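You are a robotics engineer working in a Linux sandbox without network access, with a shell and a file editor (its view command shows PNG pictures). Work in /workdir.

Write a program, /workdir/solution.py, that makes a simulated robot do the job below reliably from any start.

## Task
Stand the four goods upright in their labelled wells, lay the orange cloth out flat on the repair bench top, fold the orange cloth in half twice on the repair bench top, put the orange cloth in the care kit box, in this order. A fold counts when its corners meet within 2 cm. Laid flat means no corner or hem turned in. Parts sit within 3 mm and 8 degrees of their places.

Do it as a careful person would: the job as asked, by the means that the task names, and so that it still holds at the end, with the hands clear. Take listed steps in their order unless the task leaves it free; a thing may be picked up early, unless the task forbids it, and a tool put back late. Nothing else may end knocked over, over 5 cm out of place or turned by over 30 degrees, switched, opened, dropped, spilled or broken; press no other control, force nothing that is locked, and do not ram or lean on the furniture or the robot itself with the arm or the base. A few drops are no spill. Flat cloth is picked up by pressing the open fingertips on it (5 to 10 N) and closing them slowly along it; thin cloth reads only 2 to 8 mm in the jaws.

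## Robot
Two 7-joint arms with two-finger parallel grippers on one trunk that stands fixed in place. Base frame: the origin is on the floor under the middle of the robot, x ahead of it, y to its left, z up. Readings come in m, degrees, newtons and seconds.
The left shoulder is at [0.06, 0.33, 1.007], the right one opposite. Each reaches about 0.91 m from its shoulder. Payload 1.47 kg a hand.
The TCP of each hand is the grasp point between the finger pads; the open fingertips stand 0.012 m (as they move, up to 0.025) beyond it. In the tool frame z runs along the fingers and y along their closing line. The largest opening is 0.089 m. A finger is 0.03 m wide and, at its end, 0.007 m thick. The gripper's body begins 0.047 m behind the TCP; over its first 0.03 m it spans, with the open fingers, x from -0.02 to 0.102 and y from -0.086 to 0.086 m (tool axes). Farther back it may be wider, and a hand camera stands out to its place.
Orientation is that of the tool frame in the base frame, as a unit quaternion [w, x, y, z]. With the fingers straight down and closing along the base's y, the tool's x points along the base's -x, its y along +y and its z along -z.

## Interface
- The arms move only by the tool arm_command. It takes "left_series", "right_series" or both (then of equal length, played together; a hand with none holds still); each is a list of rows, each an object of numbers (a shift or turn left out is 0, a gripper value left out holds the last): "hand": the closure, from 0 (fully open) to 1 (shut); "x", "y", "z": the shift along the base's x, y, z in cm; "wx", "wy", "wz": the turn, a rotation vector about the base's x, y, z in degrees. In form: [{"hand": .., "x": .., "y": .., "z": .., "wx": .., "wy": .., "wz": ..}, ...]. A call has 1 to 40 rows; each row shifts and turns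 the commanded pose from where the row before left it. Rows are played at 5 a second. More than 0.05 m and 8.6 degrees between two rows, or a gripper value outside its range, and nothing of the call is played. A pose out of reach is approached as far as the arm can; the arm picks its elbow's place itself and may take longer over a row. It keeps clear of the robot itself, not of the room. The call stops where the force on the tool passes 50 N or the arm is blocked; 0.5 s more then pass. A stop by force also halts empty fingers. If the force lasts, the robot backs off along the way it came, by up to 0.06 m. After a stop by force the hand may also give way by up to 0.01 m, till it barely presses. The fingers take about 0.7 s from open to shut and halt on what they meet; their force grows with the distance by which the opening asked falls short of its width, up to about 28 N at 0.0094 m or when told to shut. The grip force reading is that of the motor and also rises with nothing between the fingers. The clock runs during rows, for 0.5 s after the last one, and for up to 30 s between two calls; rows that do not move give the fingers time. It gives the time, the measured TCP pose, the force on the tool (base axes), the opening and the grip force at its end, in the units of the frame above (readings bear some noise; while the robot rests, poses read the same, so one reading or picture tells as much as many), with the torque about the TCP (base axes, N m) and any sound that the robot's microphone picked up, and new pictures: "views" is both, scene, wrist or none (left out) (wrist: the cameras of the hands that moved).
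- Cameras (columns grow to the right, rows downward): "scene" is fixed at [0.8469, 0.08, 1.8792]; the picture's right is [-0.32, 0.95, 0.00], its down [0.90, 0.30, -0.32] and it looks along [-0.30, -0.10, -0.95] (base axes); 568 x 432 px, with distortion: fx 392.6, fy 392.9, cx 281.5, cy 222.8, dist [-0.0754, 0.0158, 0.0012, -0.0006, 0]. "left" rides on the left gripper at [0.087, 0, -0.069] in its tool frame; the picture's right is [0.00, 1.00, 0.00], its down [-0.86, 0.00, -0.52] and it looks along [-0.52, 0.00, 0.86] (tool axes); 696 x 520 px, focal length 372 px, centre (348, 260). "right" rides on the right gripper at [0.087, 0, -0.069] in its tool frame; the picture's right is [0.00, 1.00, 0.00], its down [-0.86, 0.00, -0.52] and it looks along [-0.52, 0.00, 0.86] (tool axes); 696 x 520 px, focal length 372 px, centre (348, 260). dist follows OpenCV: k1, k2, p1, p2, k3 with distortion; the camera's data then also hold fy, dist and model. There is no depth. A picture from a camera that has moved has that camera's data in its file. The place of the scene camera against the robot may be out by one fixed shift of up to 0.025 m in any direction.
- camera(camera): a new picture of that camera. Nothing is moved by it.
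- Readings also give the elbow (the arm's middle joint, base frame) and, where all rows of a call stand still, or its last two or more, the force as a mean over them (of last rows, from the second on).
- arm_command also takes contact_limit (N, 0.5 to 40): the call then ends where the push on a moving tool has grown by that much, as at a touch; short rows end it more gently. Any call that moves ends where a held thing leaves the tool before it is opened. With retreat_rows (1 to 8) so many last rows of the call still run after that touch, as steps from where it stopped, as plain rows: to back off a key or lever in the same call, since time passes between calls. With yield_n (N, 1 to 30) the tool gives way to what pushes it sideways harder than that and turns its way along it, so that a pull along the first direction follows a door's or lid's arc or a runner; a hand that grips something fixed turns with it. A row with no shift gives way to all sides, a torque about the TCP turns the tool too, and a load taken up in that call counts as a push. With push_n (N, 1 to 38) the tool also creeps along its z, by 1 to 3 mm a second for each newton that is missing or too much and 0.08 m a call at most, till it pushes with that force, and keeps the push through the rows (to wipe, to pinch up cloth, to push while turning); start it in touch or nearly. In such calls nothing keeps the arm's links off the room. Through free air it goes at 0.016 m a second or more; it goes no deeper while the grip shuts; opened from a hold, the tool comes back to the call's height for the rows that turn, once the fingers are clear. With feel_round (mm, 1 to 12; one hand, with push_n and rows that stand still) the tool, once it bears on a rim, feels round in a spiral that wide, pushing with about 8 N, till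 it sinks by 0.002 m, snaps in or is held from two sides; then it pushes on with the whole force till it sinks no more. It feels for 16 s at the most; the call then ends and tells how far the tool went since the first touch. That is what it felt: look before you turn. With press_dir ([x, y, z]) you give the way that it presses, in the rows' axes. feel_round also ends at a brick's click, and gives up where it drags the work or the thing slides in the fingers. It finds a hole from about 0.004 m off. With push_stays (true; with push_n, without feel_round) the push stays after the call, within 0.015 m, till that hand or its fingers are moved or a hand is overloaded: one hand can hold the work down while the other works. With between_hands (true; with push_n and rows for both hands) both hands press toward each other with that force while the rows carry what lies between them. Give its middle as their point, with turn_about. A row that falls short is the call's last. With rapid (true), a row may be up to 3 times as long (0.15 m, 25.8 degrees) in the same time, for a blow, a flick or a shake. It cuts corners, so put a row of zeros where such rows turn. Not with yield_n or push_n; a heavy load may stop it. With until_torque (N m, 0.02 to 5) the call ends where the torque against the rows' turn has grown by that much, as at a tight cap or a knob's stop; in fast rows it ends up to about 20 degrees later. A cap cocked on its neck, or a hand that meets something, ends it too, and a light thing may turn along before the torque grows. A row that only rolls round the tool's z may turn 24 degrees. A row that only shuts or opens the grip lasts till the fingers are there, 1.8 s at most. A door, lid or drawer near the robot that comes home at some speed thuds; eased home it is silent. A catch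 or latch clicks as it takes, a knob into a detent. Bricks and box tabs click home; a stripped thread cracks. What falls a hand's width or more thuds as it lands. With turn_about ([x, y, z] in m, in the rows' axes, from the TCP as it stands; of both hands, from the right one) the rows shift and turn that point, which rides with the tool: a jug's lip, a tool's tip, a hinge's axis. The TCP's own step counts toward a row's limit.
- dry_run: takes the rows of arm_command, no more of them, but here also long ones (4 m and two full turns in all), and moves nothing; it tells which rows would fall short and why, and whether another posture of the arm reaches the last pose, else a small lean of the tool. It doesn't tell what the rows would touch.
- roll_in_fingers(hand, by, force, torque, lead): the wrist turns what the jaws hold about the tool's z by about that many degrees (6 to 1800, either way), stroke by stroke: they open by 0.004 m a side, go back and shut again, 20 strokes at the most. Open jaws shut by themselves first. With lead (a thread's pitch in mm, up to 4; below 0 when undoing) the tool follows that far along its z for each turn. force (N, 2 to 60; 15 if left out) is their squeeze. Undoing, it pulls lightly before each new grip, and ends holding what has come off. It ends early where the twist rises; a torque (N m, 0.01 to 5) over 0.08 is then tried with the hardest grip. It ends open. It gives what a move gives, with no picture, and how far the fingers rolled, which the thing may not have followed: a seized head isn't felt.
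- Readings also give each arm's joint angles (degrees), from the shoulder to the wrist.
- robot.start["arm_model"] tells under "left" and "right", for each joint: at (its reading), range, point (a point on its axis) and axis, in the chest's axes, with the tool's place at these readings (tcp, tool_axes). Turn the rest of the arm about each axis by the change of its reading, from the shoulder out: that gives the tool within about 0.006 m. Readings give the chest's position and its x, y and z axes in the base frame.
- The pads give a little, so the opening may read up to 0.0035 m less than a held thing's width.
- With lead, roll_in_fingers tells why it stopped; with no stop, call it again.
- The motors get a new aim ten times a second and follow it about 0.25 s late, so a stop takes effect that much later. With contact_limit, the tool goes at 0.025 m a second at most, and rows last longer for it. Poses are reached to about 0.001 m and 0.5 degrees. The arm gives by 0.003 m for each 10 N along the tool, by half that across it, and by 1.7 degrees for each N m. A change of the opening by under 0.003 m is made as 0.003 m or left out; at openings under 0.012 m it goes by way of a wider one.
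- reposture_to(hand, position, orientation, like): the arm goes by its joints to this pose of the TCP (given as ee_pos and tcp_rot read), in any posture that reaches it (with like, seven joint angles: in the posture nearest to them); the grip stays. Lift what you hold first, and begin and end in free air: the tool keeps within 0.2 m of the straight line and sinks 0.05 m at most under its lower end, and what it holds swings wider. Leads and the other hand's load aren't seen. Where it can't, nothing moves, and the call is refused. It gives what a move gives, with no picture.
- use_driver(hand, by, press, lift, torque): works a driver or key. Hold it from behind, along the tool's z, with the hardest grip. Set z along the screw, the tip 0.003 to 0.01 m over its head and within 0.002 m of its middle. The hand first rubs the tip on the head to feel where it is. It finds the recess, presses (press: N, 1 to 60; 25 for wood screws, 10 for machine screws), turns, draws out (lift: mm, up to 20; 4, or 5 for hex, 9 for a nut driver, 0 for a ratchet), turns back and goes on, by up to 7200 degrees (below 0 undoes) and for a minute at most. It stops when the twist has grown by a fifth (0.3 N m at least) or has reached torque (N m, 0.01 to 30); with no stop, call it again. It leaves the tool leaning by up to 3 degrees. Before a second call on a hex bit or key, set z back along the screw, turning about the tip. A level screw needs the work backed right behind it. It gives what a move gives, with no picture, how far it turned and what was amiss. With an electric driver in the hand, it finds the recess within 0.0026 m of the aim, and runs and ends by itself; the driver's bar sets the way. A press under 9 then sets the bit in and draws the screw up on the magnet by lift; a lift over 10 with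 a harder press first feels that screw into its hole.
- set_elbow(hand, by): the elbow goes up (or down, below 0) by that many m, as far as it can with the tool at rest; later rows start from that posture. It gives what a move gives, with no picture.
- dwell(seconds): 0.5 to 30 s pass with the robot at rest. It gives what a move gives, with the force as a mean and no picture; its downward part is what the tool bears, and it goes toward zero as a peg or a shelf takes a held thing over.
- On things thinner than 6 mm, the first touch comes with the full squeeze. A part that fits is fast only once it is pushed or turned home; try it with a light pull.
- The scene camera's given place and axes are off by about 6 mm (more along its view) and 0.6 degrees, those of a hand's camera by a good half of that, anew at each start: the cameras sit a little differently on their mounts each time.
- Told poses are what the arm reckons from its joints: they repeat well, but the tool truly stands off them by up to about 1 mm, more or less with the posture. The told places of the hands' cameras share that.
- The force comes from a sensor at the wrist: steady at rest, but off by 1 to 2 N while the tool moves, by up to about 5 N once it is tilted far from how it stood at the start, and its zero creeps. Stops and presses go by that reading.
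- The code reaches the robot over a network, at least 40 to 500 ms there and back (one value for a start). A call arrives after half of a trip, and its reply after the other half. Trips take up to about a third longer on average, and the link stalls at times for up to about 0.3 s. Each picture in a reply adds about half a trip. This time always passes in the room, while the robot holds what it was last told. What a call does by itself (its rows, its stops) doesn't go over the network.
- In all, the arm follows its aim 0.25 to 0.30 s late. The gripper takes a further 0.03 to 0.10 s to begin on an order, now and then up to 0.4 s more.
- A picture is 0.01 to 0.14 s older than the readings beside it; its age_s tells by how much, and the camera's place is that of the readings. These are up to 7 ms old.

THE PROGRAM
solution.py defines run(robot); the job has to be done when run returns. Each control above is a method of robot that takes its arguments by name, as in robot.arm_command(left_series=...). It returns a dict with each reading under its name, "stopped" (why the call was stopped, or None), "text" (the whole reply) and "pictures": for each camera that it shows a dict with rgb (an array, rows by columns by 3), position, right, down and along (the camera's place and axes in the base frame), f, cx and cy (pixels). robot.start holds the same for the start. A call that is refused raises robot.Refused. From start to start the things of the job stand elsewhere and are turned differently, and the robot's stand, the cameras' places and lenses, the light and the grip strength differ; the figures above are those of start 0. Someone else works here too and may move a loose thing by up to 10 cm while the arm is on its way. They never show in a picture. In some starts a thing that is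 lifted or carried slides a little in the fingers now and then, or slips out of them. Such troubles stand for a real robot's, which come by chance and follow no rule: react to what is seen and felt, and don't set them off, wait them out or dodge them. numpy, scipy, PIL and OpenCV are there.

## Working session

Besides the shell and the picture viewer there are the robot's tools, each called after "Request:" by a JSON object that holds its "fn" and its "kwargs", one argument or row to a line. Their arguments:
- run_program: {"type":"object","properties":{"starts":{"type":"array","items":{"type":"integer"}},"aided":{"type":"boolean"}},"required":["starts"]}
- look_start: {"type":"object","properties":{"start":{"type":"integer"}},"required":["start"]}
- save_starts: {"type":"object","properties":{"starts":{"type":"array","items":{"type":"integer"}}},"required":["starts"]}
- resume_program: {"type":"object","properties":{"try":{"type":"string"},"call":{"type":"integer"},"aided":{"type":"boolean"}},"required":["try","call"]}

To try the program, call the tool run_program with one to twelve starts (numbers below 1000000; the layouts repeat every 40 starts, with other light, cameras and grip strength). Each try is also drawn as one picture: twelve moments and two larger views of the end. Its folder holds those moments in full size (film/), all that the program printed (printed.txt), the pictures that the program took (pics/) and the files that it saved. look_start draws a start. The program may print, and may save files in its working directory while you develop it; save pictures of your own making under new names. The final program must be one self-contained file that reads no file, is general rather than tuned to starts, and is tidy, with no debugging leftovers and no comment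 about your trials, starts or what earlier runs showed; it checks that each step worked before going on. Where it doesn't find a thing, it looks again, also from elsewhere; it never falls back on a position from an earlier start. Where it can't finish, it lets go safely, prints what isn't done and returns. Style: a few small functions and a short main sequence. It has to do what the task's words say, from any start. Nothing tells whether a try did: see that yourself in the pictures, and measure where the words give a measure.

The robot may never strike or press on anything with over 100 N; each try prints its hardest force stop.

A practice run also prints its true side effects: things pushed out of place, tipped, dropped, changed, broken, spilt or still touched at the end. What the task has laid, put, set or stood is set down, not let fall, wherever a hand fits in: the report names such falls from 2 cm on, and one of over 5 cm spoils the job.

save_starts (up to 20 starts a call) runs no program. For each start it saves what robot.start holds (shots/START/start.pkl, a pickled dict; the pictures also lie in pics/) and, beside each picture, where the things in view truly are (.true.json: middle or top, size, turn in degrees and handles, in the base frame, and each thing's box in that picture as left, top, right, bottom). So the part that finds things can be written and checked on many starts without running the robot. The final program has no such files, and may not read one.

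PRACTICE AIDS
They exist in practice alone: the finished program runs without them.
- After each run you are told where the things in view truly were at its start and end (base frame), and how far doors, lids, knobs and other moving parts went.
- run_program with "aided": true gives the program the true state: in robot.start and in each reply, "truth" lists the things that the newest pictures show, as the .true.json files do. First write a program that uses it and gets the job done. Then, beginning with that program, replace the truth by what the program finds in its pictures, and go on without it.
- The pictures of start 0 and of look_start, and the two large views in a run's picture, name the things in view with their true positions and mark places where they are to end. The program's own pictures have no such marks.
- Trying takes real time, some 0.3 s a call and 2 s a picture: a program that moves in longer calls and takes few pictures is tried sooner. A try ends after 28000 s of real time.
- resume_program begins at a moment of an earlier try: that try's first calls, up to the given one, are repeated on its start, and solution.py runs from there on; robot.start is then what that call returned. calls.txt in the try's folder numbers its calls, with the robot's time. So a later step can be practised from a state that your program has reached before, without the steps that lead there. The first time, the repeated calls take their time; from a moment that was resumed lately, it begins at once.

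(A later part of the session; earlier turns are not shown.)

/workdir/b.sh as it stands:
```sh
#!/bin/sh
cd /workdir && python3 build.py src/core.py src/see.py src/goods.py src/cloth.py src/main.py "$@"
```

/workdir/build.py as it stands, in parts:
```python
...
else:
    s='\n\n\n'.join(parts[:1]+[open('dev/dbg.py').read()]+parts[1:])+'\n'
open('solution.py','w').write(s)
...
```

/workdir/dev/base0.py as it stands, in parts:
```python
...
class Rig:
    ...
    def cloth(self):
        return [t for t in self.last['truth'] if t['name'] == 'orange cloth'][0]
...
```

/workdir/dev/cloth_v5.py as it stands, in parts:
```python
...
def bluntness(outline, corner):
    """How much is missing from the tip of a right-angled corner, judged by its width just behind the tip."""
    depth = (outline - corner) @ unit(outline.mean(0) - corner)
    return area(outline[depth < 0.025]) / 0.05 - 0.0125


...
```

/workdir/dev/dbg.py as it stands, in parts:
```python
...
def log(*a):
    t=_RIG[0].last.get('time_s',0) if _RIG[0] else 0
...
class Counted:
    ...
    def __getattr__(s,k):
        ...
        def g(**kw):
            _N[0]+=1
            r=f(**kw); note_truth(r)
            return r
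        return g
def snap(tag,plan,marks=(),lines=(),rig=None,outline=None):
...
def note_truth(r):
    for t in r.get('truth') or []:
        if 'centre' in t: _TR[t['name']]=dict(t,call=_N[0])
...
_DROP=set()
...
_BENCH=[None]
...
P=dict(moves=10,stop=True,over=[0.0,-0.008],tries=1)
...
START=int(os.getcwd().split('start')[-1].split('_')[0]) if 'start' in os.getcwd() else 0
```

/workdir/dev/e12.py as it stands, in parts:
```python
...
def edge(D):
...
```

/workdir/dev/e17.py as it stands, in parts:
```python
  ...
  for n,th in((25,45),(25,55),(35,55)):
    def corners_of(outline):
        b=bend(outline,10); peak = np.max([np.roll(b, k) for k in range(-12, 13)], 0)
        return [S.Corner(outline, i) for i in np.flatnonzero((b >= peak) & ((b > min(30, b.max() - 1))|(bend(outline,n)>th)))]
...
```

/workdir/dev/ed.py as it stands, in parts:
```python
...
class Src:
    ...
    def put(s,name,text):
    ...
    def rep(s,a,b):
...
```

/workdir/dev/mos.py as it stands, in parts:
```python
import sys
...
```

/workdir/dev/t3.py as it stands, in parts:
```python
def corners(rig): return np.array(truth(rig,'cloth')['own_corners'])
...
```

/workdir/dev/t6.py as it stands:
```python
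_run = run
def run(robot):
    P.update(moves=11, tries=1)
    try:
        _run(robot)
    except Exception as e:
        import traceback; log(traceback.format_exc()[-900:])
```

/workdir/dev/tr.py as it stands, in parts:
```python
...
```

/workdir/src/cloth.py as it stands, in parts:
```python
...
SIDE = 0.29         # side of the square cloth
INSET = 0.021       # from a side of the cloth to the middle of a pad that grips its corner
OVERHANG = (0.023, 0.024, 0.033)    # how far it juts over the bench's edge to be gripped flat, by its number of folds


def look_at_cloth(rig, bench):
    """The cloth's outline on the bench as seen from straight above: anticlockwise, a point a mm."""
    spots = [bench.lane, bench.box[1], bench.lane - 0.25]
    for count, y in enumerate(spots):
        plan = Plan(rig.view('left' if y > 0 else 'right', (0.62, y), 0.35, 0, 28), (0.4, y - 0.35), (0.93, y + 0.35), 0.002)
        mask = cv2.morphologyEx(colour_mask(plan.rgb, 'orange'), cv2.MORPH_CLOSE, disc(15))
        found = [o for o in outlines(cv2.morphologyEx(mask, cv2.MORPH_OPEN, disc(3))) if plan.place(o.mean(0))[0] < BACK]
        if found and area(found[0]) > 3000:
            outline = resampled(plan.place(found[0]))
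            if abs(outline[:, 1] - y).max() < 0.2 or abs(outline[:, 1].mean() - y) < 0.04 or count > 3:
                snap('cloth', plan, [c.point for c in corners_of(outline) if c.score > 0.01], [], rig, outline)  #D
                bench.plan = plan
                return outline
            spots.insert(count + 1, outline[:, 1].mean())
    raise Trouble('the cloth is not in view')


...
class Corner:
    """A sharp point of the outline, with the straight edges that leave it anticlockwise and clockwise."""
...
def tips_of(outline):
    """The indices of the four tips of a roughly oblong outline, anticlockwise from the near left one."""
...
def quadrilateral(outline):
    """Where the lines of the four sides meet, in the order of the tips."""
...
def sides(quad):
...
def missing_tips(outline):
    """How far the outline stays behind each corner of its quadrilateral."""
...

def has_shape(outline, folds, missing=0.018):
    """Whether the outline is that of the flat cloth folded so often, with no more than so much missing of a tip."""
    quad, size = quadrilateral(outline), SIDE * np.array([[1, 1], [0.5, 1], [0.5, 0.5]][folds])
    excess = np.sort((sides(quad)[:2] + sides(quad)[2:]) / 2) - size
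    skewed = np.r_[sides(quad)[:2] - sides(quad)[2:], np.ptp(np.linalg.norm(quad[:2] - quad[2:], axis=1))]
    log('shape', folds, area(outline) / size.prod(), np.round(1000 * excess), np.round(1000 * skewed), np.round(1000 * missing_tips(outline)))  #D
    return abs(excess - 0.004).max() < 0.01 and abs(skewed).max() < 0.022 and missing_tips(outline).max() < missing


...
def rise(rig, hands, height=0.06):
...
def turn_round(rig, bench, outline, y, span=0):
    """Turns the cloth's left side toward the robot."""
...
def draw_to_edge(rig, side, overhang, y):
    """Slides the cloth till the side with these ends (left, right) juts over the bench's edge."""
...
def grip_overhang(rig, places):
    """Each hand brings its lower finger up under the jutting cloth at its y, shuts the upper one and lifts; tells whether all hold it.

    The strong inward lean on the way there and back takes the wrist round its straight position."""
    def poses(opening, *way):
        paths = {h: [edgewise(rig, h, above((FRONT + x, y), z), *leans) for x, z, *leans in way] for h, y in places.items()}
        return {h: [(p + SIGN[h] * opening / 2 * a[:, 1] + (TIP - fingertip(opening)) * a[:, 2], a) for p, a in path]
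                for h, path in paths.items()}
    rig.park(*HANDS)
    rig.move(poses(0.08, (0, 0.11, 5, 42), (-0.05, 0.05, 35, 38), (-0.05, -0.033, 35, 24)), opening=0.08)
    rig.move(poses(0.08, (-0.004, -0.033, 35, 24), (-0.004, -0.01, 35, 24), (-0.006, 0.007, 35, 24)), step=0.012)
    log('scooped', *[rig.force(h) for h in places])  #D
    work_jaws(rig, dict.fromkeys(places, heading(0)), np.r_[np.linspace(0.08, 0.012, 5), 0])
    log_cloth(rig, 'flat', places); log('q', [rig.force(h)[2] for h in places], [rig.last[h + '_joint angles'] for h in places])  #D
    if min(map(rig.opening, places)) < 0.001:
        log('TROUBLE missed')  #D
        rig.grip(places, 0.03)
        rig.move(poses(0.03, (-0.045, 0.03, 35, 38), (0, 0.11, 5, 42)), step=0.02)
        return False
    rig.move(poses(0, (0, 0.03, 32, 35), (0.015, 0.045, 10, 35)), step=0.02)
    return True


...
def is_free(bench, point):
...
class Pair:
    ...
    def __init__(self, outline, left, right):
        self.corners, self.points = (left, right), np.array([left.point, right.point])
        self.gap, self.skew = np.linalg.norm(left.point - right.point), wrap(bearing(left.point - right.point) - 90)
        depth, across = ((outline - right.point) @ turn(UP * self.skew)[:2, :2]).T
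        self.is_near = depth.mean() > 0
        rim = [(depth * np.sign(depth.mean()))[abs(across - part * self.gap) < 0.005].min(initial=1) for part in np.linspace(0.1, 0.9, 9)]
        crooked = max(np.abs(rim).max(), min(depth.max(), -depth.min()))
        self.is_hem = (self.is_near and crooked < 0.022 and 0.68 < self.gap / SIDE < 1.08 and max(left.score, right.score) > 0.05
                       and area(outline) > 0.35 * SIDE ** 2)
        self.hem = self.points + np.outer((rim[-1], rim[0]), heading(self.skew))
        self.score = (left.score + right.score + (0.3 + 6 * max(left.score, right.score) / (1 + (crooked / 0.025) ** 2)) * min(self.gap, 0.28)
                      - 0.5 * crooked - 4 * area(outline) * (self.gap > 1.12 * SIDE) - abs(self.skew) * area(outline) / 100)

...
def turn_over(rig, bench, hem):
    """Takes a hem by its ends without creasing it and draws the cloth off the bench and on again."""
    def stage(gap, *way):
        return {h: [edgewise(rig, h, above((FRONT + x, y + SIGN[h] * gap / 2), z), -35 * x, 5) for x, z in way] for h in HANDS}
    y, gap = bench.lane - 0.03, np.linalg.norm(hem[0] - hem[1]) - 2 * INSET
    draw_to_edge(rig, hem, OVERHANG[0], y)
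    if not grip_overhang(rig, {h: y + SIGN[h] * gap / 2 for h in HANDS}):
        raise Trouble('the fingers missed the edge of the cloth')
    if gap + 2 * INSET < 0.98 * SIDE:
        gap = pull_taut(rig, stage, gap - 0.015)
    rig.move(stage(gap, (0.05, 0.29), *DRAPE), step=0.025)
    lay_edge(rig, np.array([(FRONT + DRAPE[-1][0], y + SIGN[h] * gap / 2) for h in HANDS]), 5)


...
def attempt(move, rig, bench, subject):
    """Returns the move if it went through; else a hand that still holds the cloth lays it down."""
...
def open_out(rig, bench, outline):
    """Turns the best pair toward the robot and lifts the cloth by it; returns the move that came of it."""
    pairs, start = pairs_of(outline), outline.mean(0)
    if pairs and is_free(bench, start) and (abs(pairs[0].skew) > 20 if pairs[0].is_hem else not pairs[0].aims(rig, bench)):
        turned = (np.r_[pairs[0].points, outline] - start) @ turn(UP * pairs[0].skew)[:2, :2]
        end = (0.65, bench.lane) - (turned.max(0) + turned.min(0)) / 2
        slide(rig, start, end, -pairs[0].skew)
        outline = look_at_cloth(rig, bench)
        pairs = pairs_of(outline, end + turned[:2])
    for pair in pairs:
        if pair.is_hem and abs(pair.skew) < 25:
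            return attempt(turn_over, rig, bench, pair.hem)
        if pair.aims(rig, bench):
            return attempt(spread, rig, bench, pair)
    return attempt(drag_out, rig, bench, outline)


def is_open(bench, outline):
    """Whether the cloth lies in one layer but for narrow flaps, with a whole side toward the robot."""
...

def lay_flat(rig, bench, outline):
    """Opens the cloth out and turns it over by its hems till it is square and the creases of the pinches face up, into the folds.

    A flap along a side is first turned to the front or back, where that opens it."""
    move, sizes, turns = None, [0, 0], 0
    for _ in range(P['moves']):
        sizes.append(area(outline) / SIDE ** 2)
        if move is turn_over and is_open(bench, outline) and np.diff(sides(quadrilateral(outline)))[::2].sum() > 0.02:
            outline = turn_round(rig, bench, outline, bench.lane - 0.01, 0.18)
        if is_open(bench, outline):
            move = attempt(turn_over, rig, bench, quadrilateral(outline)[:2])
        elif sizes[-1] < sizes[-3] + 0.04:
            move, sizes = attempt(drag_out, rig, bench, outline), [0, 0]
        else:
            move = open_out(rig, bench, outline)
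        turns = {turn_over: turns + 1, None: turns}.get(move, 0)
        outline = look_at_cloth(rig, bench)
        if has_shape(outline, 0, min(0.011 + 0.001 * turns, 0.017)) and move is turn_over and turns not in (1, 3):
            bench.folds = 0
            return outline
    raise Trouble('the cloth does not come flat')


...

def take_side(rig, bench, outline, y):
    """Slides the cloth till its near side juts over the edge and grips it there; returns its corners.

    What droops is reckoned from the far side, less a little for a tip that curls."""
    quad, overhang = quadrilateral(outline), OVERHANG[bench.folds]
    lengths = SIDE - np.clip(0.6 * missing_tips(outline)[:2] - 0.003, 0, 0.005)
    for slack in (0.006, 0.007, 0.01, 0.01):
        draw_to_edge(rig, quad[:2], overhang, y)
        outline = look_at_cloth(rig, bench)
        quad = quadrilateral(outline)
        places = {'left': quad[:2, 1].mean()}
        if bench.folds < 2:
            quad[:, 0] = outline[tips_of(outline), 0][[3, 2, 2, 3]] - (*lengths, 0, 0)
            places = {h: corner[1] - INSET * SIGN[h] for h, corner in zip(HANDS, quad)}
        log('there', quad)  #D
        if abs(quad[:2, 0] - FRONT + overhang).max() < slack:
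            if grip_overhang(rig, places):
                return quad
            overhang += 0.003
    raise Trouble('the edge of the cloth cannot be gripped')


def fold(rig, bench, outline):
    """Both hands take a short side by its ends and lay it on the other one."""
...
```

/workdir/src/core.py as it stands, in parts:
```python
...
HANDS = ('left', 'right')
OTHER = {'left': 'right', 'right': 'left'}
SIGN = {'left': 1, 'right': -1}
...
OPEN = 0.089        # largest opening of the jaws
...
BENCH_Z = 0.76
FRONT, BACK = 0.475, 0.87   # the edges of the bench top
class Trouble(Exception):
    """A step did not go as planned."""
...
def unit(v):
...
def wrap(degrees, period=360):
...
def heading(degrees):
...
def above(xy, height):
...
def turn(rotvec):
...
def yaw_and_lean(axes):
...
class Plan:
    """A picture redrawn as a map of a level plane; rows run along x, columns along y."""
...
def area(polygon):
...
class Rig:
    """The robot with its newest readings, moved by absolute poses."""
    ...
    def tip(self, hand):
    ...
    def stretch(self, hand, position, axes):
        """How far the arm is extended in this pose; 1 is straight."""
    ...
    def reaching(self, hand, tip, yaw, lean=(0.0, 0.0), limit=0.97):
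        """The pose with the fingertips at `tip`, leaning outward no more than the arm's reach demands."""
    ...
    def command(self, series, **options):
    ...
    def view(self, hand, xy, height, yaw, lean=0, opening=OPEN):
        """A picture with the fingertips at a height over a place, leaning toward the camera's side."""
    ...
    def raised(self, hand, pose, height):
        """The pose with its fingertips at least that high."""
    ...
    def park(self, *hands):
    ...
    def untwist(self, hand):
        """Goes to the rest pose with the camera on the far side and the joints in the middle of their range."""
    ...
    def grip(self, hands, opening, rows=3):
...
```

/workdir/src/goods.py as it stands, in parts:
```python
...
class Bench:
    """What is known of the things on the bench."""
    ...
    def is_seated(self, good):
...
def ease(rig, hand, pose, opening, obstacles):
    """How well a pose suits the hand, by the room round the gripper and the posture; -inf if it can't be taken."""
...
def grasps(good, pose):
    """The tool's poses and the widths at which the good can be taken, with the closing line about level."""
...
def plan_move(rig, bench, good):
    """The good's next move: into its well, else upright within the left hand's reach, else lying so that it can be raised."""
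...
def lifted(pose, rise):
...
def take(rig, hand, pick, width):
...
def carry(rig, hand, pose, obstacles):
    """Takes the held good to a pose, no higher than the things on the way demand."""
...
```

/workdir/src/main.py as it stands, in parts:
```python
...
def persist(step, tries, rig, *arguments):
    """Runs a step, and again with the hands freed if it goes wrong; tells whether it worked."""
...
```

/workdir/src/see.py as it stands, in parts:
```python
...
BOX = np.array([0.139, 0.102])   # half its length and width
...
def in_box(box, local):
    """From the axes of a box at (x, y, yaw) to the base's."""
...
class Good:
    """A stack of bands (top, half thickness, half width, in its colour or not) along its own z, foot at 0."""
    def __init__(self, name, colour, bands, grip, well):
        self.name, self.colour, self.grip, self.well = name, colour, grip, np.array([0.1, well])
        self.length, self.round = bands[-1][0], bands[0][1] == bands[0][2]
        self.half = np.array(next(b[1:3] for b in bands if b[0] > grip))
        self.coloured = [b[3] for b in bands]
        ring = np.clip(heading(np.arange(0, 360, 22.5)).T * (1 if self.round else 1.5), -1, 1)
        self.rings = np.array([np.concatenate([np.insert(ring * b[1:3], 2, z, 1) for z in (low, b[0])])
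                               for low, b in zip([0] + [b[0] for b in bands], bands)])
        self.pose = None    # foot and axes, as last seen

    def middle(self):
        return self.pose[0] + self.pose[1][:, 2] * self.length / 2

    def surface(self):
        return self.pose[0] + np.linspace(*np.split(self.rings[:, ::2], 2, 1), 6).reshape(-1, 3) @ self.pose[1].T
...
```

```bash
cd /workdir && cat src/goods.py; grep -E "squeegee|TROUBLE" runs/040_start78/log.txt | sed 's/ t[0-9]* r[0-9]*//' | cut -c1-150 | tail -14
```

```text
# ---------------------------------------------------------------- looking round

class Bench:
    """What is known of the things on the bench."""

    def __init__(self):
        self.goods, self.box = the_goods(), None
        self.clutter = np.zeros((0, 3))     # points on the cloth and on the stand
        self.stand_home = None              # (x, y, yaw) where the stand belongs
        self.lane = 0.0                     # y of the middle of the free part of the bench
        self.plan = None                    # the newest picture of the cloth
        self.folds = None                   # how often the cloth is folded; None till it has lain flat

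    def obstacles(self, good=None):
        walls = np.clip(heading(np.arange(0, 360, 3)).T * 2, -1, 1) * BOX
        back = np.linspace(above((BACK + 0.01, -0.6), 0.05), above((BACK + 0.01, 0.6), 0.05), 60)
        return np.concatenate([self.clutter, back, np.insert(in_box(self.box, walls), 2, BENCH_Z + RIM, 1)]
                              + [g.surface() for g in self.goods if g is not good and g.pose])

    def seat(self, good):
        return above(in_box(self.box, good.well), FLOOR), turn(UP * self.box[2])

    def is_seated(self, good):
        return (good.pose is not None and good.pose[1][2, 2] > 0.95
                and np.linalg.norm((good.pose[0] - self.seat(good)[0]) / [0.012, 0.012, 0.014]) < 1)


def look_for_box(rig, bench, opening=OPEN):
    """Finds the box from above; goods that stood in it are taken to have moved with it."""
    seated = [good for good in bench.goods if bench.is_seated(good)]
    for y in (0.28 if bench.box is None else bench.box[1], 0.1, 0.45):
        pic = rig.view('left', (0.64, y), 0.33, 0, 28, opening)
        box = find_box(pic, rough_box(pic))
        if box is not None:
            bench.box = box
            for good in seated:
                good.pose = bench.seat(good)
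            return
    raise Trouble('the box is not in view')


def check_cameras(rig, bench):
    """Calibrates both hand cameras over the white floor of the box."""
    look_for_box(rig, bench)
    for hand in HANDS:
        spot = in_box(bench.box, (-0.045, 0))
        yaw = rig.azimuth(hand, spot)
        low = rig.reaching(hand, above(spot - 0.02 * heading(yaw), 0.06), yaw, 31 * heading(yaw))
        rig.move({hand: [rig.raised(hand, low, 0.14), low]}, opening=0.06)
        calibrate(rig, hand, rig.picture(hand))
        rig.park(hand)


def look_for_clutter(rig, bench):
    """Maps the cloth and the stand from above."""
    plan = Plan(rig.view('right', (0.6, bench.box[1] - 0.36), 0.35, 0, 25), (0.48, -0.7), (0.83, bench.box[1]), 0.005, 0.006)
    bench.clutter = np.concatenate([
        np.insert(plan.place(np.argwhere(cv2.morphologyEx(colour_mask(plan.rgb, name), cv2.MORPH_OPEN, disc(3)))[:, ::-1]),
                  2, BENCH_Z + height, 1) for name, height in (('orange', 0.06), ('wood', 0.015))])


def look_at(rig, bench, hand, spot, scale=1.0):
    """Two slanting pictures of a spot; notes the goods that they show."""
    far = np.linalg.norm(spot - rig.shoulder[hand][:2]) - 0.15 * scale > 0.4
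    pics = [rig.view(hand, spot + scale * (-0.15 if far else 0.07) * heading(yaw), 0.13 * scale, yaw, 45 * far)
            for yaw in rig.azimuth(hand, spot) + SIGN[hand] * np.array([-25, 35])]
    keep(rig, hand, pics)  #D
    for good in bench.goods:
        expected = good.pose and np.linalg.norm(good.middle()[:2] - spot) < 0.02
        if expected or not good.pose:
            good.pose = find_good(good, pics)
            if good.pose or expected: log_good(rig, good, hand[0] + ' sees')  #D


def search(rig, bench):
    """Looks along the bench till all goods are found."""
    for x, dy in [(0.62, -0.55), (0.62, -0.35), (0.62, -0.68), *product((0.72, 0.55), (-0.15, 0.05, -0.35, -0.55, 0.25))]:
        if not all(good.pose for good in bench.goods):
            look_at(rig, bench, 'left' if dy > -0.3 else 'right', np.array([x, bench.box[1] + dy]), 1.4)


# ---------------------------------------------------------------- planning a move of a good

def gripper_parts(opening):
    """Boxes (low corner, high corner) round one half of the gripper: pad, finger, link, body, plug, camera."""
    y, z = opening / 2, fingertip(opening)
    return np.array([[(-0.015, y, z - 0.012), (0.015, y + 0.007, z)], [(-0.015, y, z - 0.05), (0.015, y + 0.014, z - 0.012)],
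                     [(-0.015, y, -0.07), (0.015, y + 0.05, z - 0.055)], [(-0.035, 0, -0.25), (0.035, 0.055, -0.047)],
                     [(-0.057, 0, -0.25), (0, 0.02, -0.078)], [(0.07, 0, -0.25), (0.108, 0.02, -0.063)]])


def clearance(pose, opening, obstacles):
    """The distance from the gripper to the nearest of these points, up to 12 mm."""
    local = (obstacles - pose[0]) @ pose[1]
    local = local[np.abs(local).max(1) < 0.2, None]
    local[..., 1] = abs(local[..., 1])
    parts = gripper_parts(opening)
    return np.linalg.norm(local - np.clip(local, parts[:, 0], parts[:, 1]), axis=2).min(initial=0.012)


def ease(rig, hand, pose, opening, obstacles):
    """How well a pose suits the hand, by the room round the gripper and the posture; -inf if it can't be taken."""
    position, axes = pose
    yaw, lean = yaw_and_lean(axes)
    ahead = rig.azimuth(hand, position - 0.247 * axes[:, 2])
    if (np.linalg.norm(lean) > 62 or abs(wrap(yaw - ahead)) > 150 or (position + axes @ [0.108, 0, -0.07])[2] < BENCH_Z + 0.02
            or not all(0.3 < rig.stretch(hand, position + rise * UP, axes) < 0.975 for rise in (0, 0.04))):
        return -np.inf
    room = clearance(pose, opening, obstacles)
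    strain = (wrap(yaw - ahead) / 100) ** 2 + (np.linalg.norm(lean - 28 * heading(ahead)) / 50) ** 2 + 10 * abs(axes[2, 1])
    return 200 * room - strain if room > 0.001 else -np.inf


def within(frame, pose):
    return frame[0] + frame[1] @ pose[0], frame[1] @ pose[1]


def relative(frame, pose):
    return (pose[0] - frame[0]) @ frame[1], frame[1].T @ pose[1]


def grasps(good, pose):
    """The tool's poses and the widths at which the good can be taken, with the closing line about level."""
    lying = pose[1][2, 2] < 0.9
    for spin, lean in product(range(0, 360, 15 if good.round else 90), (0, 15, 25, 35, 45, 60, 75, 90, 105, 120, -30, -45, -90)):
        axes = attitude(spin, lean * heading(spin))
        position, axes = within(pose, (good.grip * UP - 0.011 * axes[:, 2], axes))
        width = 2 * good.half[int(spin % 180 == 0)]
        lowest = position[2] + fingertip(width) * axes[2, 2] - abs(axes[2, :2]) @ (0.015, width / 2 + 0.015)
        if abs(axes[2, 1]) < 0.3 and (lean >= 0 or lying):
            yield (position + UP * max(0, BENCH_Z + 0.001 - lowest), axes), width


def free_spots(rig, bench, good):
    """Places on the bench between the arms with room round them."""
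    spots = np.array(list(product(np.arange(0.56, 0.8, 0.025), np.arange(-0.3, bench.box[1] - 0.16, 0.025))))
    spots = spots[np.linalg.norm(spots - rig.shoulder['left'][:2], axis=1) < 0.82]
    room = np.linalg.norm(spots[:, None] - bench.obstacles(good)[:, :2], axis=2).min(1)
    spots = spots[room > min(0.065, room.max() - 0.01)]
    return spots[::1 + len(spots) // 12]


def best_move(rig, hands, good, start, goals, obstacles):
    """(hand, tool's pose to pick, width, goal) to take the good from `start` to one of the goals, or None."""
    for hand in hands:
        picks = sorted(((ease(rig, hand, pick, width + 0.016, obstacles), pick, width) for pick, width in grasps(good, start)),
                       key=lambda p: -p[0])
        moves = []
        for first, pick, width in picks:
            if first > -np.inf and len(moves) < 8:
                hold = relative(start, pick)
                second, goal = max(((ease(rig, hand, within(g, hold), width + 0.006, obstacles), g) for g in goals), key=lambda g: g[0])
                moves += [(first + second, hand, pick, width, goal)] * int(second > -np.inf)
        if moves:
            return max(moves, key=lambda m: m[0])[1:]
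    return None


def plan_move(rig, bench, good):
    """The good's next move: into its well, else upright within the left hand's reach, else lying so that it can be raised."""
    obstacles, spots = bench.obstacles(good), free_spots(rig, bench, good)
    foot, axes = bench.seat(good)
    seated = [(foot, axes @ turn(UP * spin)) for spin in range(0, 360, 5 if good.round else 180)]
    standing = [(above(s, 0), turn(UP * (rig.azimuth('left', s) + spin))) for s in spots
                for spin in range(0, 360, 30) if good.round or good.pose[1][2, 2] < 0.9 or spin % 180 == 0]
    move = (best_move(rig, ['left'], good, good.pose, seated, obstacles)
            or best_move(rig, ['right', 'left'], good, good.pose, standing, obstacles))
    for yaw, spot in product((180, 150, 210, 120, 240), spots):
        if not move:
            lying = above(spot - heading(yaw) * good.length / 2, good.half[0]), turn(UP * yaw) @ turn([0, 90, 0])
            if best_move(rig, HANDS, good, lying, standing, obstacles):
                rolled = [(lying[0], lying[1] @ turn(UP * spin)) for spin in (0, 180)]
                move = best_move(rig, HANDS, good, good.pose, rolled, obstacles)
    return move


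# ---------------------------------------------------------------- moving the goods

def lifted(pose, rise):
    return pose[0] + rise * UP, pose[1]


def take(rig, hand, pick, width):
    if rig.twist(hand) > 75:
        rig.park(hand)
    rig.move({hand: [rig.raised(hand, pick, 0.135)]}, opening=width + 0.016)
    rig.move({hand: [lifted(pick, 0.04), pick]}, contact_limit=6)
    if np.linalg.norm(rig.pose(hand)[0] - pick[0]) > 0.004:
        raise Trouble('the fingers did not get down')
    rig.grip([hand], 0, 2)
    if abs(rig.opening(hand) - width) > 0.004:
        raise Trouble('the fingers hold nothing of the right width')


def carry(rig, hand, pose, obstacles):
    """Takes the held good to a pose, no higher than the things on the way demand."""
    way = np.linspace(rig.tip(hand)[:2], pose[0][:2], 30)
    passed = np.linalg.norm(obstacles[:, None, :2] - way, axis=2).min(1) < 0.08
    height = obstacles[passed, 2].max(initial=BENCH_Z + RIM) - BENCH_Z + 0.075
    rig.move({hand: [lifted(rig.pose(hand), 0.03), rig.raised(hand, rig.pose(hand), height), rig.raised(hand, pose, height), pose]},
             step=0.035)


def release(rig, hand, wider):
    rig.grip([hand], rig.opening(hand) + wider, 2)
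    rig.move({hand: [lifted(rig.pose(hand), 0.04), rig.raised(hand, rig.pose(hand), 0.135)]}, step=0.025, slack=np.inf)


def set_down(rig, hand, pose, obstacles):
    carry(rig, hand, lifted(pose, 0.02), obstacles)
    rig.shift(hand, -0.03 * UP, contact_limit=2.5)
    release(rig, hand, 0.016)


def put_in_well(rig, bench, good, hold, axes):
    """Lowers the held good into its well, feeling for the hole if it meets the rim; tells whether it went in."""
    axes = bench.seat(good)[1].T @ axes

    def over(rise):
        return lifted(within(bench.seat(good), (axes @ hold[0], axes @ hold[1])), rise)
    for attempt in range(2):
        carry(rig, 'left', over(0.04), bench.obstacles(good))
        box = find_box(rig.picture('left'), bench.box)
        if box is not None or attempt:
            break
        look_for_box(rig, bench, opening=None)
    bench.box = bench.box if box is None else box
    rig.move({'left': [over(0.034)]})
    rig.move({'left': [over(-0.008)]}, contact_limit=3)
    log_good(rig, good, 'touch', within(rig.pose('left'), relative(hold, (np.zeros(3), np.eye(3)))))  #D
    if rig.pose('left')[0][2] > over(0.012)[0][2]:
        rig.command({'left': [{}] * 3}, push_n=5, feel_round=5, press_dir=[0, 0, -1])
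        log_good(rig, good, 'felt', within(rig.pose('left'), relative(hold, (np.zeros(3), np.eye(3)))))  #D
    return rig.pose('left')[0][2] < over(0.012)[0][2]


def advance(rig, bench, good, hand):
    """Has a close look at the good and takes it one step nearer to its well."""
    look_at(rig, bench, hand, good.middle()[:2])
    move = good.pose and not bench.is_seated(good) and plan_move(rig, bench, good)
    if not move:
        return
    hand, pick, width, goal = move
    hold, obstacles = relative(good.pose, pick), bench.obstacles(good)
    log('MOVE', good.name, hand, 'pick', pick[0], *yaw_and_lean(pick[1]), 'to', goal[0], *yaw_and_lean(within(goal, hold)[1]))  #D
    rig.park(OTHER[hand])
    take(rig, hand, pick, width)
    fumble(rig, hand, good)  #D
    good.pose, to_well = None, np.allclose(goal[0], bench.seat(good)[0])
    if to_well and put_in_well(rig, bench, good, hold, goal[1]):
        release(rig, hand, 0.006)
        good.pose = bench.seat(good)
        look_at(rig, bench, hand, good.middle()[:2])
    else:
        if to_well:
            goal = max(((above(s, 0), goal[1]) for s in free_spots(rig, bench, good)),
                       key=lambda pose: ease(rig, hand, within(pose, hold), width, obstacles))
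        set_down(rig, hand, within(goal, hold), obstacles)
        good.pose = goal
    log_good(rig, good, 'released')  #D
    rig.park(hand)


def stand_goods(rig, bench):
    """Moves the goods, standing ones first, till all are seen in their wells."""
    look_for_box(rig, bench)
    look_for_clutter(rig, bench)
    search(rig, bench)
    for _ in range(12):
        left = sorted((g for g in bench.goods if g.pose and not bench.is_seated(g)), key=lambda g: g.pose[1][2, 2] < 0.9)
        good, move = next(((g, m) for g in left if (m := plan_move(rig, bench, g))), (None, None))
        if not move:
            bench.clutter[:, 2] = BENCH_Z - 0.01    # no room: let the fingers brush the cloth
            continue
        advance(rig, bench, good, move[0])
        if not good.pose:
            search(rig, bench)
    if missing := [g.name for g in bench.goods if not bench.is_seated(g)]:
        raise Trouble('not in its well: ' + ', '.join(missing))
[c188] released squeegee 0.87 tilt 0 err [-1.0, -2.0, 0.0] yawerr -0.5 true [0.711, -0.148, 0.796] tilt 0 o 0.0883 0.0228 F [-0.2  0.6 -0.5]
[c193] l sees squeegee 0.91 tilt 0 err [0.9, 1.7, 2.9] yawerr -1.0 true [0.711, -0.148, 0.796] tilt 0
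[c193] MOVE squeegee left pick [0.7068, -0.1425, 0.8239] -37.0000 [27.9522, -21.0635] to [0.7571, 0.2226, 0.764] -0.2500 [34.9997, -0.1527]
[c203] TROUBLE stand_goods stopped in row 5 (left hand): the held thing left the tool; the commanded pose is now the measured one
[c229] l sees squeegee 0.93 tilt 90 err [3.1, 0.1, -4.1] yawerr 0.0 true [0.675, 0.276, 0.767] tilt 90
[c233] l sees squeegee 0.94 tilt 90 err [0.8, -2.2, -0.3] yawerr 0.0 true [0.675, 0.276, 0.767] tilt 90
[c233] MOVE squeegee left pick [0.6799, 0.2527, 0.7878] -79.0000 [-5.7243, 29.4488] to [0.7575, 0.2227, 0.764] -0.1250 [59.9999, -0.1309]
[c236] TROUBLE stand_goods the fingers did not get down
[c249] l sees squeegee 0.94 tilt 90 err [0.5, 0.9, -2.0] yawerr 0.0 true [0.682, 0.274, 0.767] tilt 90
[c249] MOVE squeegee left pick [0.687, 0.2539, 0.7878] -78.0000 [-6.2374, 29.3444] to [0.7645, 0.2227, 0.764] 0.8125 [59.994, 0.8508]
[c253] TROUBLE stand_goods the fingers did not get down
[c266] l sees squeegee 0.94 tilt 90 err [0.6, -0.1, -2.4] yawerr -1.0 true [0.688, 0.274, 0.767] tilt 90
[c266] MOVE squeegee left pick [0.6931, 0.2528, 0.7878] -78.0000 [-6.2374, 29.3444] to [0.7719, 0.223, 0.764] 1.6875 [59.974, 1.7669]
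[c270] TROUBLE stand_goods the fingers did not get down
```

```bash
cd /workdir && python3 dev/tr.py 040_start78 234 240 | cut -c1-70; grep -E "c(112|134|203|236) " -B1 runs/040_start78/log.txt | cut -c1-170 | grep MOVE; ls runs/040_start78/pics | tail -22 | grep png | tr '\n' ' '; python3 dev/mos.py $(ls runs/040_start78/pics/*left.png | tail -3) -c 3 -s 0.7
```

```text
c234 n10  l 410,460,297 o88.8 F-0,0,-0 | 576,-5,2 644,-89,1 617,-57,44
c235 n15  l 680,252,158 o67.6 F0,0,-0 | 576,-5,2 644,-89,1 617,-57,44 
c236 n5 cl:6 l 680,253,37 o67.9 F0,0,0 | 576,-5,2 644,-89,1 617,-57,44
c237 n2  l 680,253,37 o81.6 F-1,0,-0 | 576,-5,2 644,-89,1 617,-57,44 6
c238 n7  l 680,253,156 o82.0 F0,0,-0 | 576,-5,2 644,-89,1 617,-57,44 6
c239 n15  l 411,460,297 o82.0 F-0,0,-0 | 576,-5,2 644,-89,1 617,-57,44
c240 n9  l 629,284,353 o88.8 F-0,0,-0 | 576,-5,2 644,-89,1 617,-57,44 
[c233 t609 r805] MOVE squeegee left pick [0.6799, 0.2527, 0.7878] -79.0000 [-5.7243, 29.4488] to [0.7575, 0.2227, 0.764] -0.1250 [59.9999, -0.1309]
272_left.png 274_left.png 276_left.png 285_left.png 288_right.png 291_left.png 293_left.png 303_left.png 306_right.png 310_left.png 312_left.png 
```

View /workdir/v/m.png

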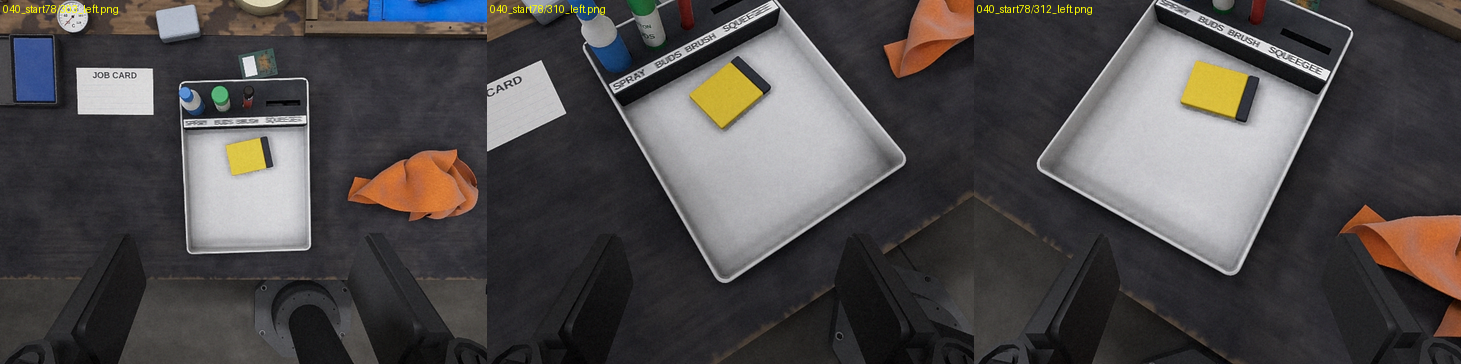

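```bash
cd /workdir && cp src/cloth.py dev/cloth_v7.py && cp src/goods.py dev/goods_v7.py && python3 - <<'E'
import sys; sys.path.insert(0,'dev')
from ed import Src
g=Src('src/goods.py')
g.rep("walls = np.clip(heading(np.arange(0, 360, 3)).T * 2, -1, 1) * BOX",
      "walls = np.r_[np.clip(heading(np.arange(0, 360, 3)).T * 2, -1, 1), np.linspace((0.5, -1), (0.5, 1), 20)] * BOX")
g.rep("""    if np.linalg.norm(rig.pose(hand)[0] - pick[0]) > 0.004:
        raise Trouble('the fingers did not get down')
    rig.grip([hand], 0, 2)
    if abs(rig.opening(hand) - width) > 0.004:
        raise Trouble('the fingers hold nothing of the right width')
""","""    if np.linalg.norm(rig.pose(hand)[0] - pick[0]) < 0.006:
        rig.grip([hand], 0, 2)
    return abs(rig.opening(hand) - width) < 0.004
""")
g.rep("def take(rig, hand, pick, width):\n",'def take(rig, hand, pick, width):\n    """Tells whether the fingers got down and hold something of that width."""\n')
g.rep("""    take(rig, hand, pick, width)
""","""    good.hemmed_in = not take(rig, hand, pick, width)
    if good.hemmed_in:
        raise Trouble('the fingers missed the ' + good.name)
""")
g.rep("def advance(rig, bench, good, hand):",'''def draw_clear(rig, bench, good):
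    """Draws a lying good away from what hems it in, under the half-open fingertips."""
    obstacles, opening = bench.obstacles(good), good.half[1]
    options = [(hand, lifted(pick, good.half[0] + 0.006)) for hand in HANDS for pick, _ in grasps(good, good.pose)]
    hand, pose = max(options, key=lambda option: max(ease(rig, *option, opening, obstacles), -9) - 9 * option[1][1][2, 2]
                     - 30 * max(rig.stretch(option[0], *option[1]), 0.97))
    way = max(heading(np.arange(0, 360, 20)).T, key=lambda w: np.linalg.norm(obstacles[:, :2] - good.middle()[:2] - 0.015 * w, axis=1).min())
    log('NUDGE', good.name, hand, way, *yaw_and_lean(pose[1]))  #D
    good.hemmed_in = False
    rig.park(OTHER[hand])
    rig.move({hand: [rig.raised(hand, pose, 0.135)]}, opening=opening)
    rig.move({hand: [lifted(pose, 0.04), lifted(pose, -0.005)]}, contact_limit=3)
    rig.command({hand: [{}] * 3 + [dict(zip('xy', map(float, 0.5 * way)))] * 7}, push_n=3)
    rise(rig, [hand], 0.135)
    good.pose = None


def advance(rig, bench, good, hand):''')
g.rep("""        left = sorted((g for g in bench.goods if g.pose and not bench.is_seated(g)), key=lambda g: g.pose[1][2, 2] < 0.9)
        good, move = next(((g, m) for g in left if (m := plan_move(rig, bench, g))), (None, None))
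        if not move:
            bench.clutter[:, 2] = BENCH_Z - 0.01    # no room: let the fingers brush the cloth
            continue
        advance(rig, bench, good, move[0])
""","""        left = sorted((g for g in bench.goods if g.pose and not bench.is_seated(g)), key=Good.is_lying)
        if not left:
            break
        good, move = next(((g, m) for g in left if (m := plan_move(rig, bench, g))), (left[-1], None))
        if not move and len(bench.clutter):
            bench.clutter = np.zeros((0, 3))    # no room: let the fingers brush the cloth
        elif good.is_lying() and (good.hemmed_in or not move):
            draw_clear(rig, bench, good)
        elif move:
            advance(rig, bench, good, move[0])
""")
g.rep("good.round or good.pose[1][2, 2] < 0.9 or spin","good.round or good.is_lying() or spin")
g.rep("        self.plan = None                    # the newest picture of the cloth\n","        self.plan = None                    # the newest picture of the cloth\n        self.edge_errors = {}               # how far off each hand's camera sees the front edge\n")
e=Src('src/see.py')
e.rep("""        self.pose = None    # foot and axes, as last seen
""","""        self.pose = None        # foot and axes, as last seen
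        self.hemmed_in = False  # whether the fingers last failed to get round it

    def is_lying(self):
        return self.pose[1][2, 2] < 0.9
""")
s=Src('src/cloth.py')
s.rep("OVERHANG = (0.023, 0.024, 0.033)","OVERHANG = (0.023, 0.024, 0.028)")
s.rep("""        plan = Plan(rig.view('left' if y > 0 else 'right', (0.62, y), 0.35, 0, 28), (0.4, y - 0.35), (0.93, y + 0.35), 0.002)
""","""        plan = look_down(rig, bench, y)
""")
s.rep("def look_at_cloth(rig, bench):",'''def look_down(rig, bench, y):
    """A map of the bench round this y, set right by where that camera first saw the front edge."""
    hand = 'left' if y > 0 else 'right'
    plan = Plan(rig.view(hand, (0.62, y), 0.35, 0, 28), (FRONT - 0.075, y - 0.35), (0.93, y + 0.35), 0.002)
    shade = np.log1p(cv2.GaussianBlur(np.float32(plan.rgb[..., 0]), (0, 0), 1))[62:80, 200:500]
    plan.low[0] -= bench.edge_errors.setdefault(hand, plan.step * (np.median(shade[4:] - shade[:-4], 1).argmax() - 7))
    log('edge', hand, bench.edge_errors[hand])  #D
    return plan


def look_at_cloth(rig, bench):''')
s.put('corners_of','''def bends(outline, span):
    """By how many degrees the outline turns at each point, judged over so many mm on either side."""
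    ahead, behind = np.roll(outline, -span, 0) - outline, outline - np.roll(outline, span, 0)
    return wrap(np.degrees(np.arctan2(ahead[:, 1], ahead[:, 0]) - np.arctan2(behind[:, 1], behind[:, 0])))


def corners_of(outline):
    bend = bends(outline, 10)
    peak = np.max([np.roll(bend, k) for k in range(-12, 13)], 0)
    return [Corner(outline, i) for i in np.flatnonzero((bend >= peak) & ((bend > min(30, bend.max() - 1)) | (bends(outline, 25) > 45)))]
''')
s.rep("def has_shape(outline, folds, missing=0.018):",'''def bluntness(outline):
    """For each tip, from 0 if it is whole and square to 1 or more if it curls."""
    return (90 - bends(outline, 15)[tips_of(outline)] + 2000 * missing_tips(outline)) / 50


def has_shape(outline, folds):''')
s.rep(", with no more than so much missing of a tip.",", with all its tips.")
s.rep("missing_tips(outline).max() < missing","missing_tips(outline).max() < 0.018")
s.rep("""    rig.move(poses(0.08, (0, 0.11, 5, 42), (-0.05, 0.05, 35, 38), (-0.05, -0.033, 35, 24)), opening=0.08)
    rig.move(poses(0.08, (-0.004, -0.033, 35, 24), (-0.004, -0.01, 35, 24), (-0.006, 0.007, 35, 24)), step=0.012)
""","""    rig.move(poses(0.08, (0, 0.11, 5, 42), (-0.047, 0.05, 35, 38), (-0.047, -0.03, 35, 24)), opening=0.08)
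    rig.move(poses(0.08, (-0.0105, -0.03, 35, 24), (-0.006, 0.007, 35, 24)), step=0.015)
""")
s.rep("area(outline) > 0.35 * SIDE ** 2)","area(outline) > 0.42 * SIDE ** 2)")
s.rep("-35 * x, 5) for x, z in way] for h in HANDS}","-35 * x, 5 + 600 * z * max(0, 0.23 - gap))\n                    for x, z in way] for h in HANDS}")
s.rep("    draw_to_edge(rig, hem, OVERHANG[0], y)","    draw_to_edge(rig, hem, OVERHANG[0] + 0.004, y)")
s.rep("""            return attempt(spread, rig, bench, pair)
    return attempt(drag_out, rig, bench, outline)""","""            return attempt(spread, rig, bench, pair)
    return None if pairs and is_free(bench, start) else attempt(drag_out, rig, bench, outline)""")
s.put('lay_flat','''def near_hem(outline):
    """The ends of the near side, less what is turned in at its tips."""
    left, right = quadrilateral(outline)[:2]
    return np.array([left, right]) + np.outer(np.clip(missing_tips(outline)[:2] - 0.009, 0, 0.02) * (1, -1), unit(right - left))


def lay_flat(rig, bench, outline):
    """Opens the cloth out and turns it over by its hems till it is square and no tip curls, whichever face it will show in the fold.

    A flap along a side is first turned to the front or back, where that opens it."""
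    move, sizes, turns = None, [0, 0], 0
    for _ in range(P['moves']):
        sizes.append(area(outline) / SIDE ** 2)
        if move is turn_over and is_open(bench, outline) and np.diff(sides(quadrilateral(outline)))[::2].sum() > 0.02:
            outline = turn_round(rig, bench, outline, bench.lane - 0.01, 0.18)
        if is_open(bench, outline):
            move = attempt(turn_over, rig, bench, near_hem(outline))
        elif sizes[-1] < sizes[-3] + 0.04:
            move, sizes = attempt(drag_out, rig, bench, outline), [0, 0]
        else:
            move = open_out(rig, bench, outline)
        turns = {turn_over: turns + 1, None: turns}.get(move, 0)
        other_face, outline = bluntness(outline)[2:], look_at_cloth(rig, bench)
        log('blunt', turns, other_face, bluntness(outline))  #D
        if move is turn_over and turns > 1 and has_shape(outline, 0) and max(*other_face - 0.2, *bluntness(outline)) < 0.85 + 0.1 * turns:
            bench.folds = 0
            return outline
    raise Trouble('the cloth does not come flat')
''')
s.put('take_side','''def take_side(rig, bench, outline, y):
    """Slides the cloth till its near side juts over the edge and grips it there; returns its corners.

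    What droops is reckoned from the far side, less a little for a tip that curls."""
    quad, overhang = quadrilateral(outline), OVERHANG[bench.folds]
    lengths = (SIDE, SIDE, 0.51 * SIDE)[bench.folds] - np.clip(0.6 * missing_tips(outline)[:2] - 0.003, 0, 0.005)
    for slack in (0.006, 0.007, 0.01, 0.01):
        draw_to_edge(rig, quad[:2], overhang, y)
        outline = look_at_cloth(rig, bench)
        quad = quadrilateral(outline)
        quad[:, 0] = outline[tips_of(outline), 0][[3, 2, 2, 3]] - (*lengths, 0, 0)
        places = {h: corner[1] - INSET * SIGN[h] for h, corner in zip(HANDS, quad)} if bench.folds < 2 else {'left': quad[:2, 1].mean()}
        log('there', quad)  #D
        if abs(quad[:2, 0] - FRONT + overhang).max() < slack:
            if grip_overhang(rig, places):
                return quad
            overhang += 0.003
    raise Trouble('the edge of the cloth cannot be gripped')
''')
E
cat > dev/t7.py <<'E'
def fumble(rig,hand,good):
    if good.name in _DROP and hand=='left':
        _DROP.discard(good.name); b=_BENCH[0]
        s,tilt=[(in_box(b.box,(0.035,0.03)),[20,0,0]),(in_box(b.box,(-0.09,-0.07)),[0,20,0]),((0.835,b.box[1]-0.18),[20,4,0])][START//4%3]
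        carry(rig,hand,rig.reaching(hand,above(s,0.085),*yaw_and_lean(turn(tilt)@rig.pose(hand)[1])),b.obstacles(good))
        rig.grip([hand],OPEN,3); good.pose=None
        raise Trouble('practice drop')
def run(robot):
    rig, bench = Rig(Counted(robot)), Bench()
    _BENCH[0]=bench; _DROP.add(['spray','tube','brush','squeegee'][START%4]); _DROP.add('squeegee' if START%4<2 else 'tube')
    try:
        for hand in HANDS: rig.untwist(hand)
        persist(check_cameras, 2, rig, bench) and persist(stand_goods, 8, rig, bench)
    except Exception as e:
        import traceback; log(traceback.format_exc()[-900:])
E
cat dev/ed.py; grep -c "hemmed_in" src/goods.py; ./b.sh dev/t6.py && python3 dev/e17.py | head -1; rm -f log.txt
```

```text
import re
class Src:
    def __init__(s,f): s.f=f; s.t=open(f).read()
    def put(s,name,text):
        m=re.search(r'^(def|class) %s[(:].*?(?=^\n\n|\Z)'%name,s.t,re.S|re.M); assert m,name
        s.t=s.t[:m.start()]+(text.strip('\n')+'\n' if text else '')+s.t[m.end()+(0 if text else 2):]; s.save()
    def rep(s,a,b):
        assert s.t.count(a)==1,(s.t.count(a),a); s.t=s.t.replace(a,b); s.save()
    def save(s): open(s.f,'w').write(s.t)
4
now | n116 top 23 any 101 hem 0/0 none 2 | n96 top 58 any 84 hem 12/19 none 0 | n102 top 94 any 101 hem 81/88 none 0
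```

```bash
cd /workdir && python3 - <<'E'
import sys; sys.path.insert(0,'dev')
from ed import Src
s=Src('src/cloth.py')
s.rep("np.median(shade[4:] - shade[:-4], 1).argmax()","np.percentile(shade[4:] - shade[:-4], 65, 1).argmax()")
d=Src('dev/dbg.py')
d.rep("            r=f(**kw); note_truth(r)\n","            r=f(**kw); note_truth(r)\n            if r.get('time_s',0)>P.get('limit',1e9): raise KeyError('time cap')\n")
E
cat > dev/t7.py <<'E'
def fumble(rig,hand,good):
    if good.name in _DROP and hand=='left':
        _DROP.discard(good.name); b=_BENCH[0]
        s,tilt=[(in_box(b.box,(0.035,0.03)),[20,0,0]),(in_box(b.box,(-0.09,-0.07)),[0,20,0]),((0.83,b.box[1]-0.18),[20,4,0])][START//4%3]
        carry(rig,hand,rig.reaching(hand,above(s,0.085),*yaw_and_lean(turn(tilt)@rig.pose(hand)[1])),b.obstacles(good))
        rig.grip([hand],OPEN,3); good.pose=None
        raise Trouble('practice drop')
_run = run; _Bench=Bench
def Bench():
    _BENCH[0]=_Bench(); return _BENCH[0]
def run(robot):
    _DROP.add(['spray','tube','brush','squeegee'][START%4])
    P.update(moves=20, tries=3, stop=False, limit=1250)
    try:
        _run(robot)
    except Exception as e:
        import traceback; log(traceback.format_exc()[-900:])
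E
./b.sh dev/t7.py
```

```text
(no output)
```

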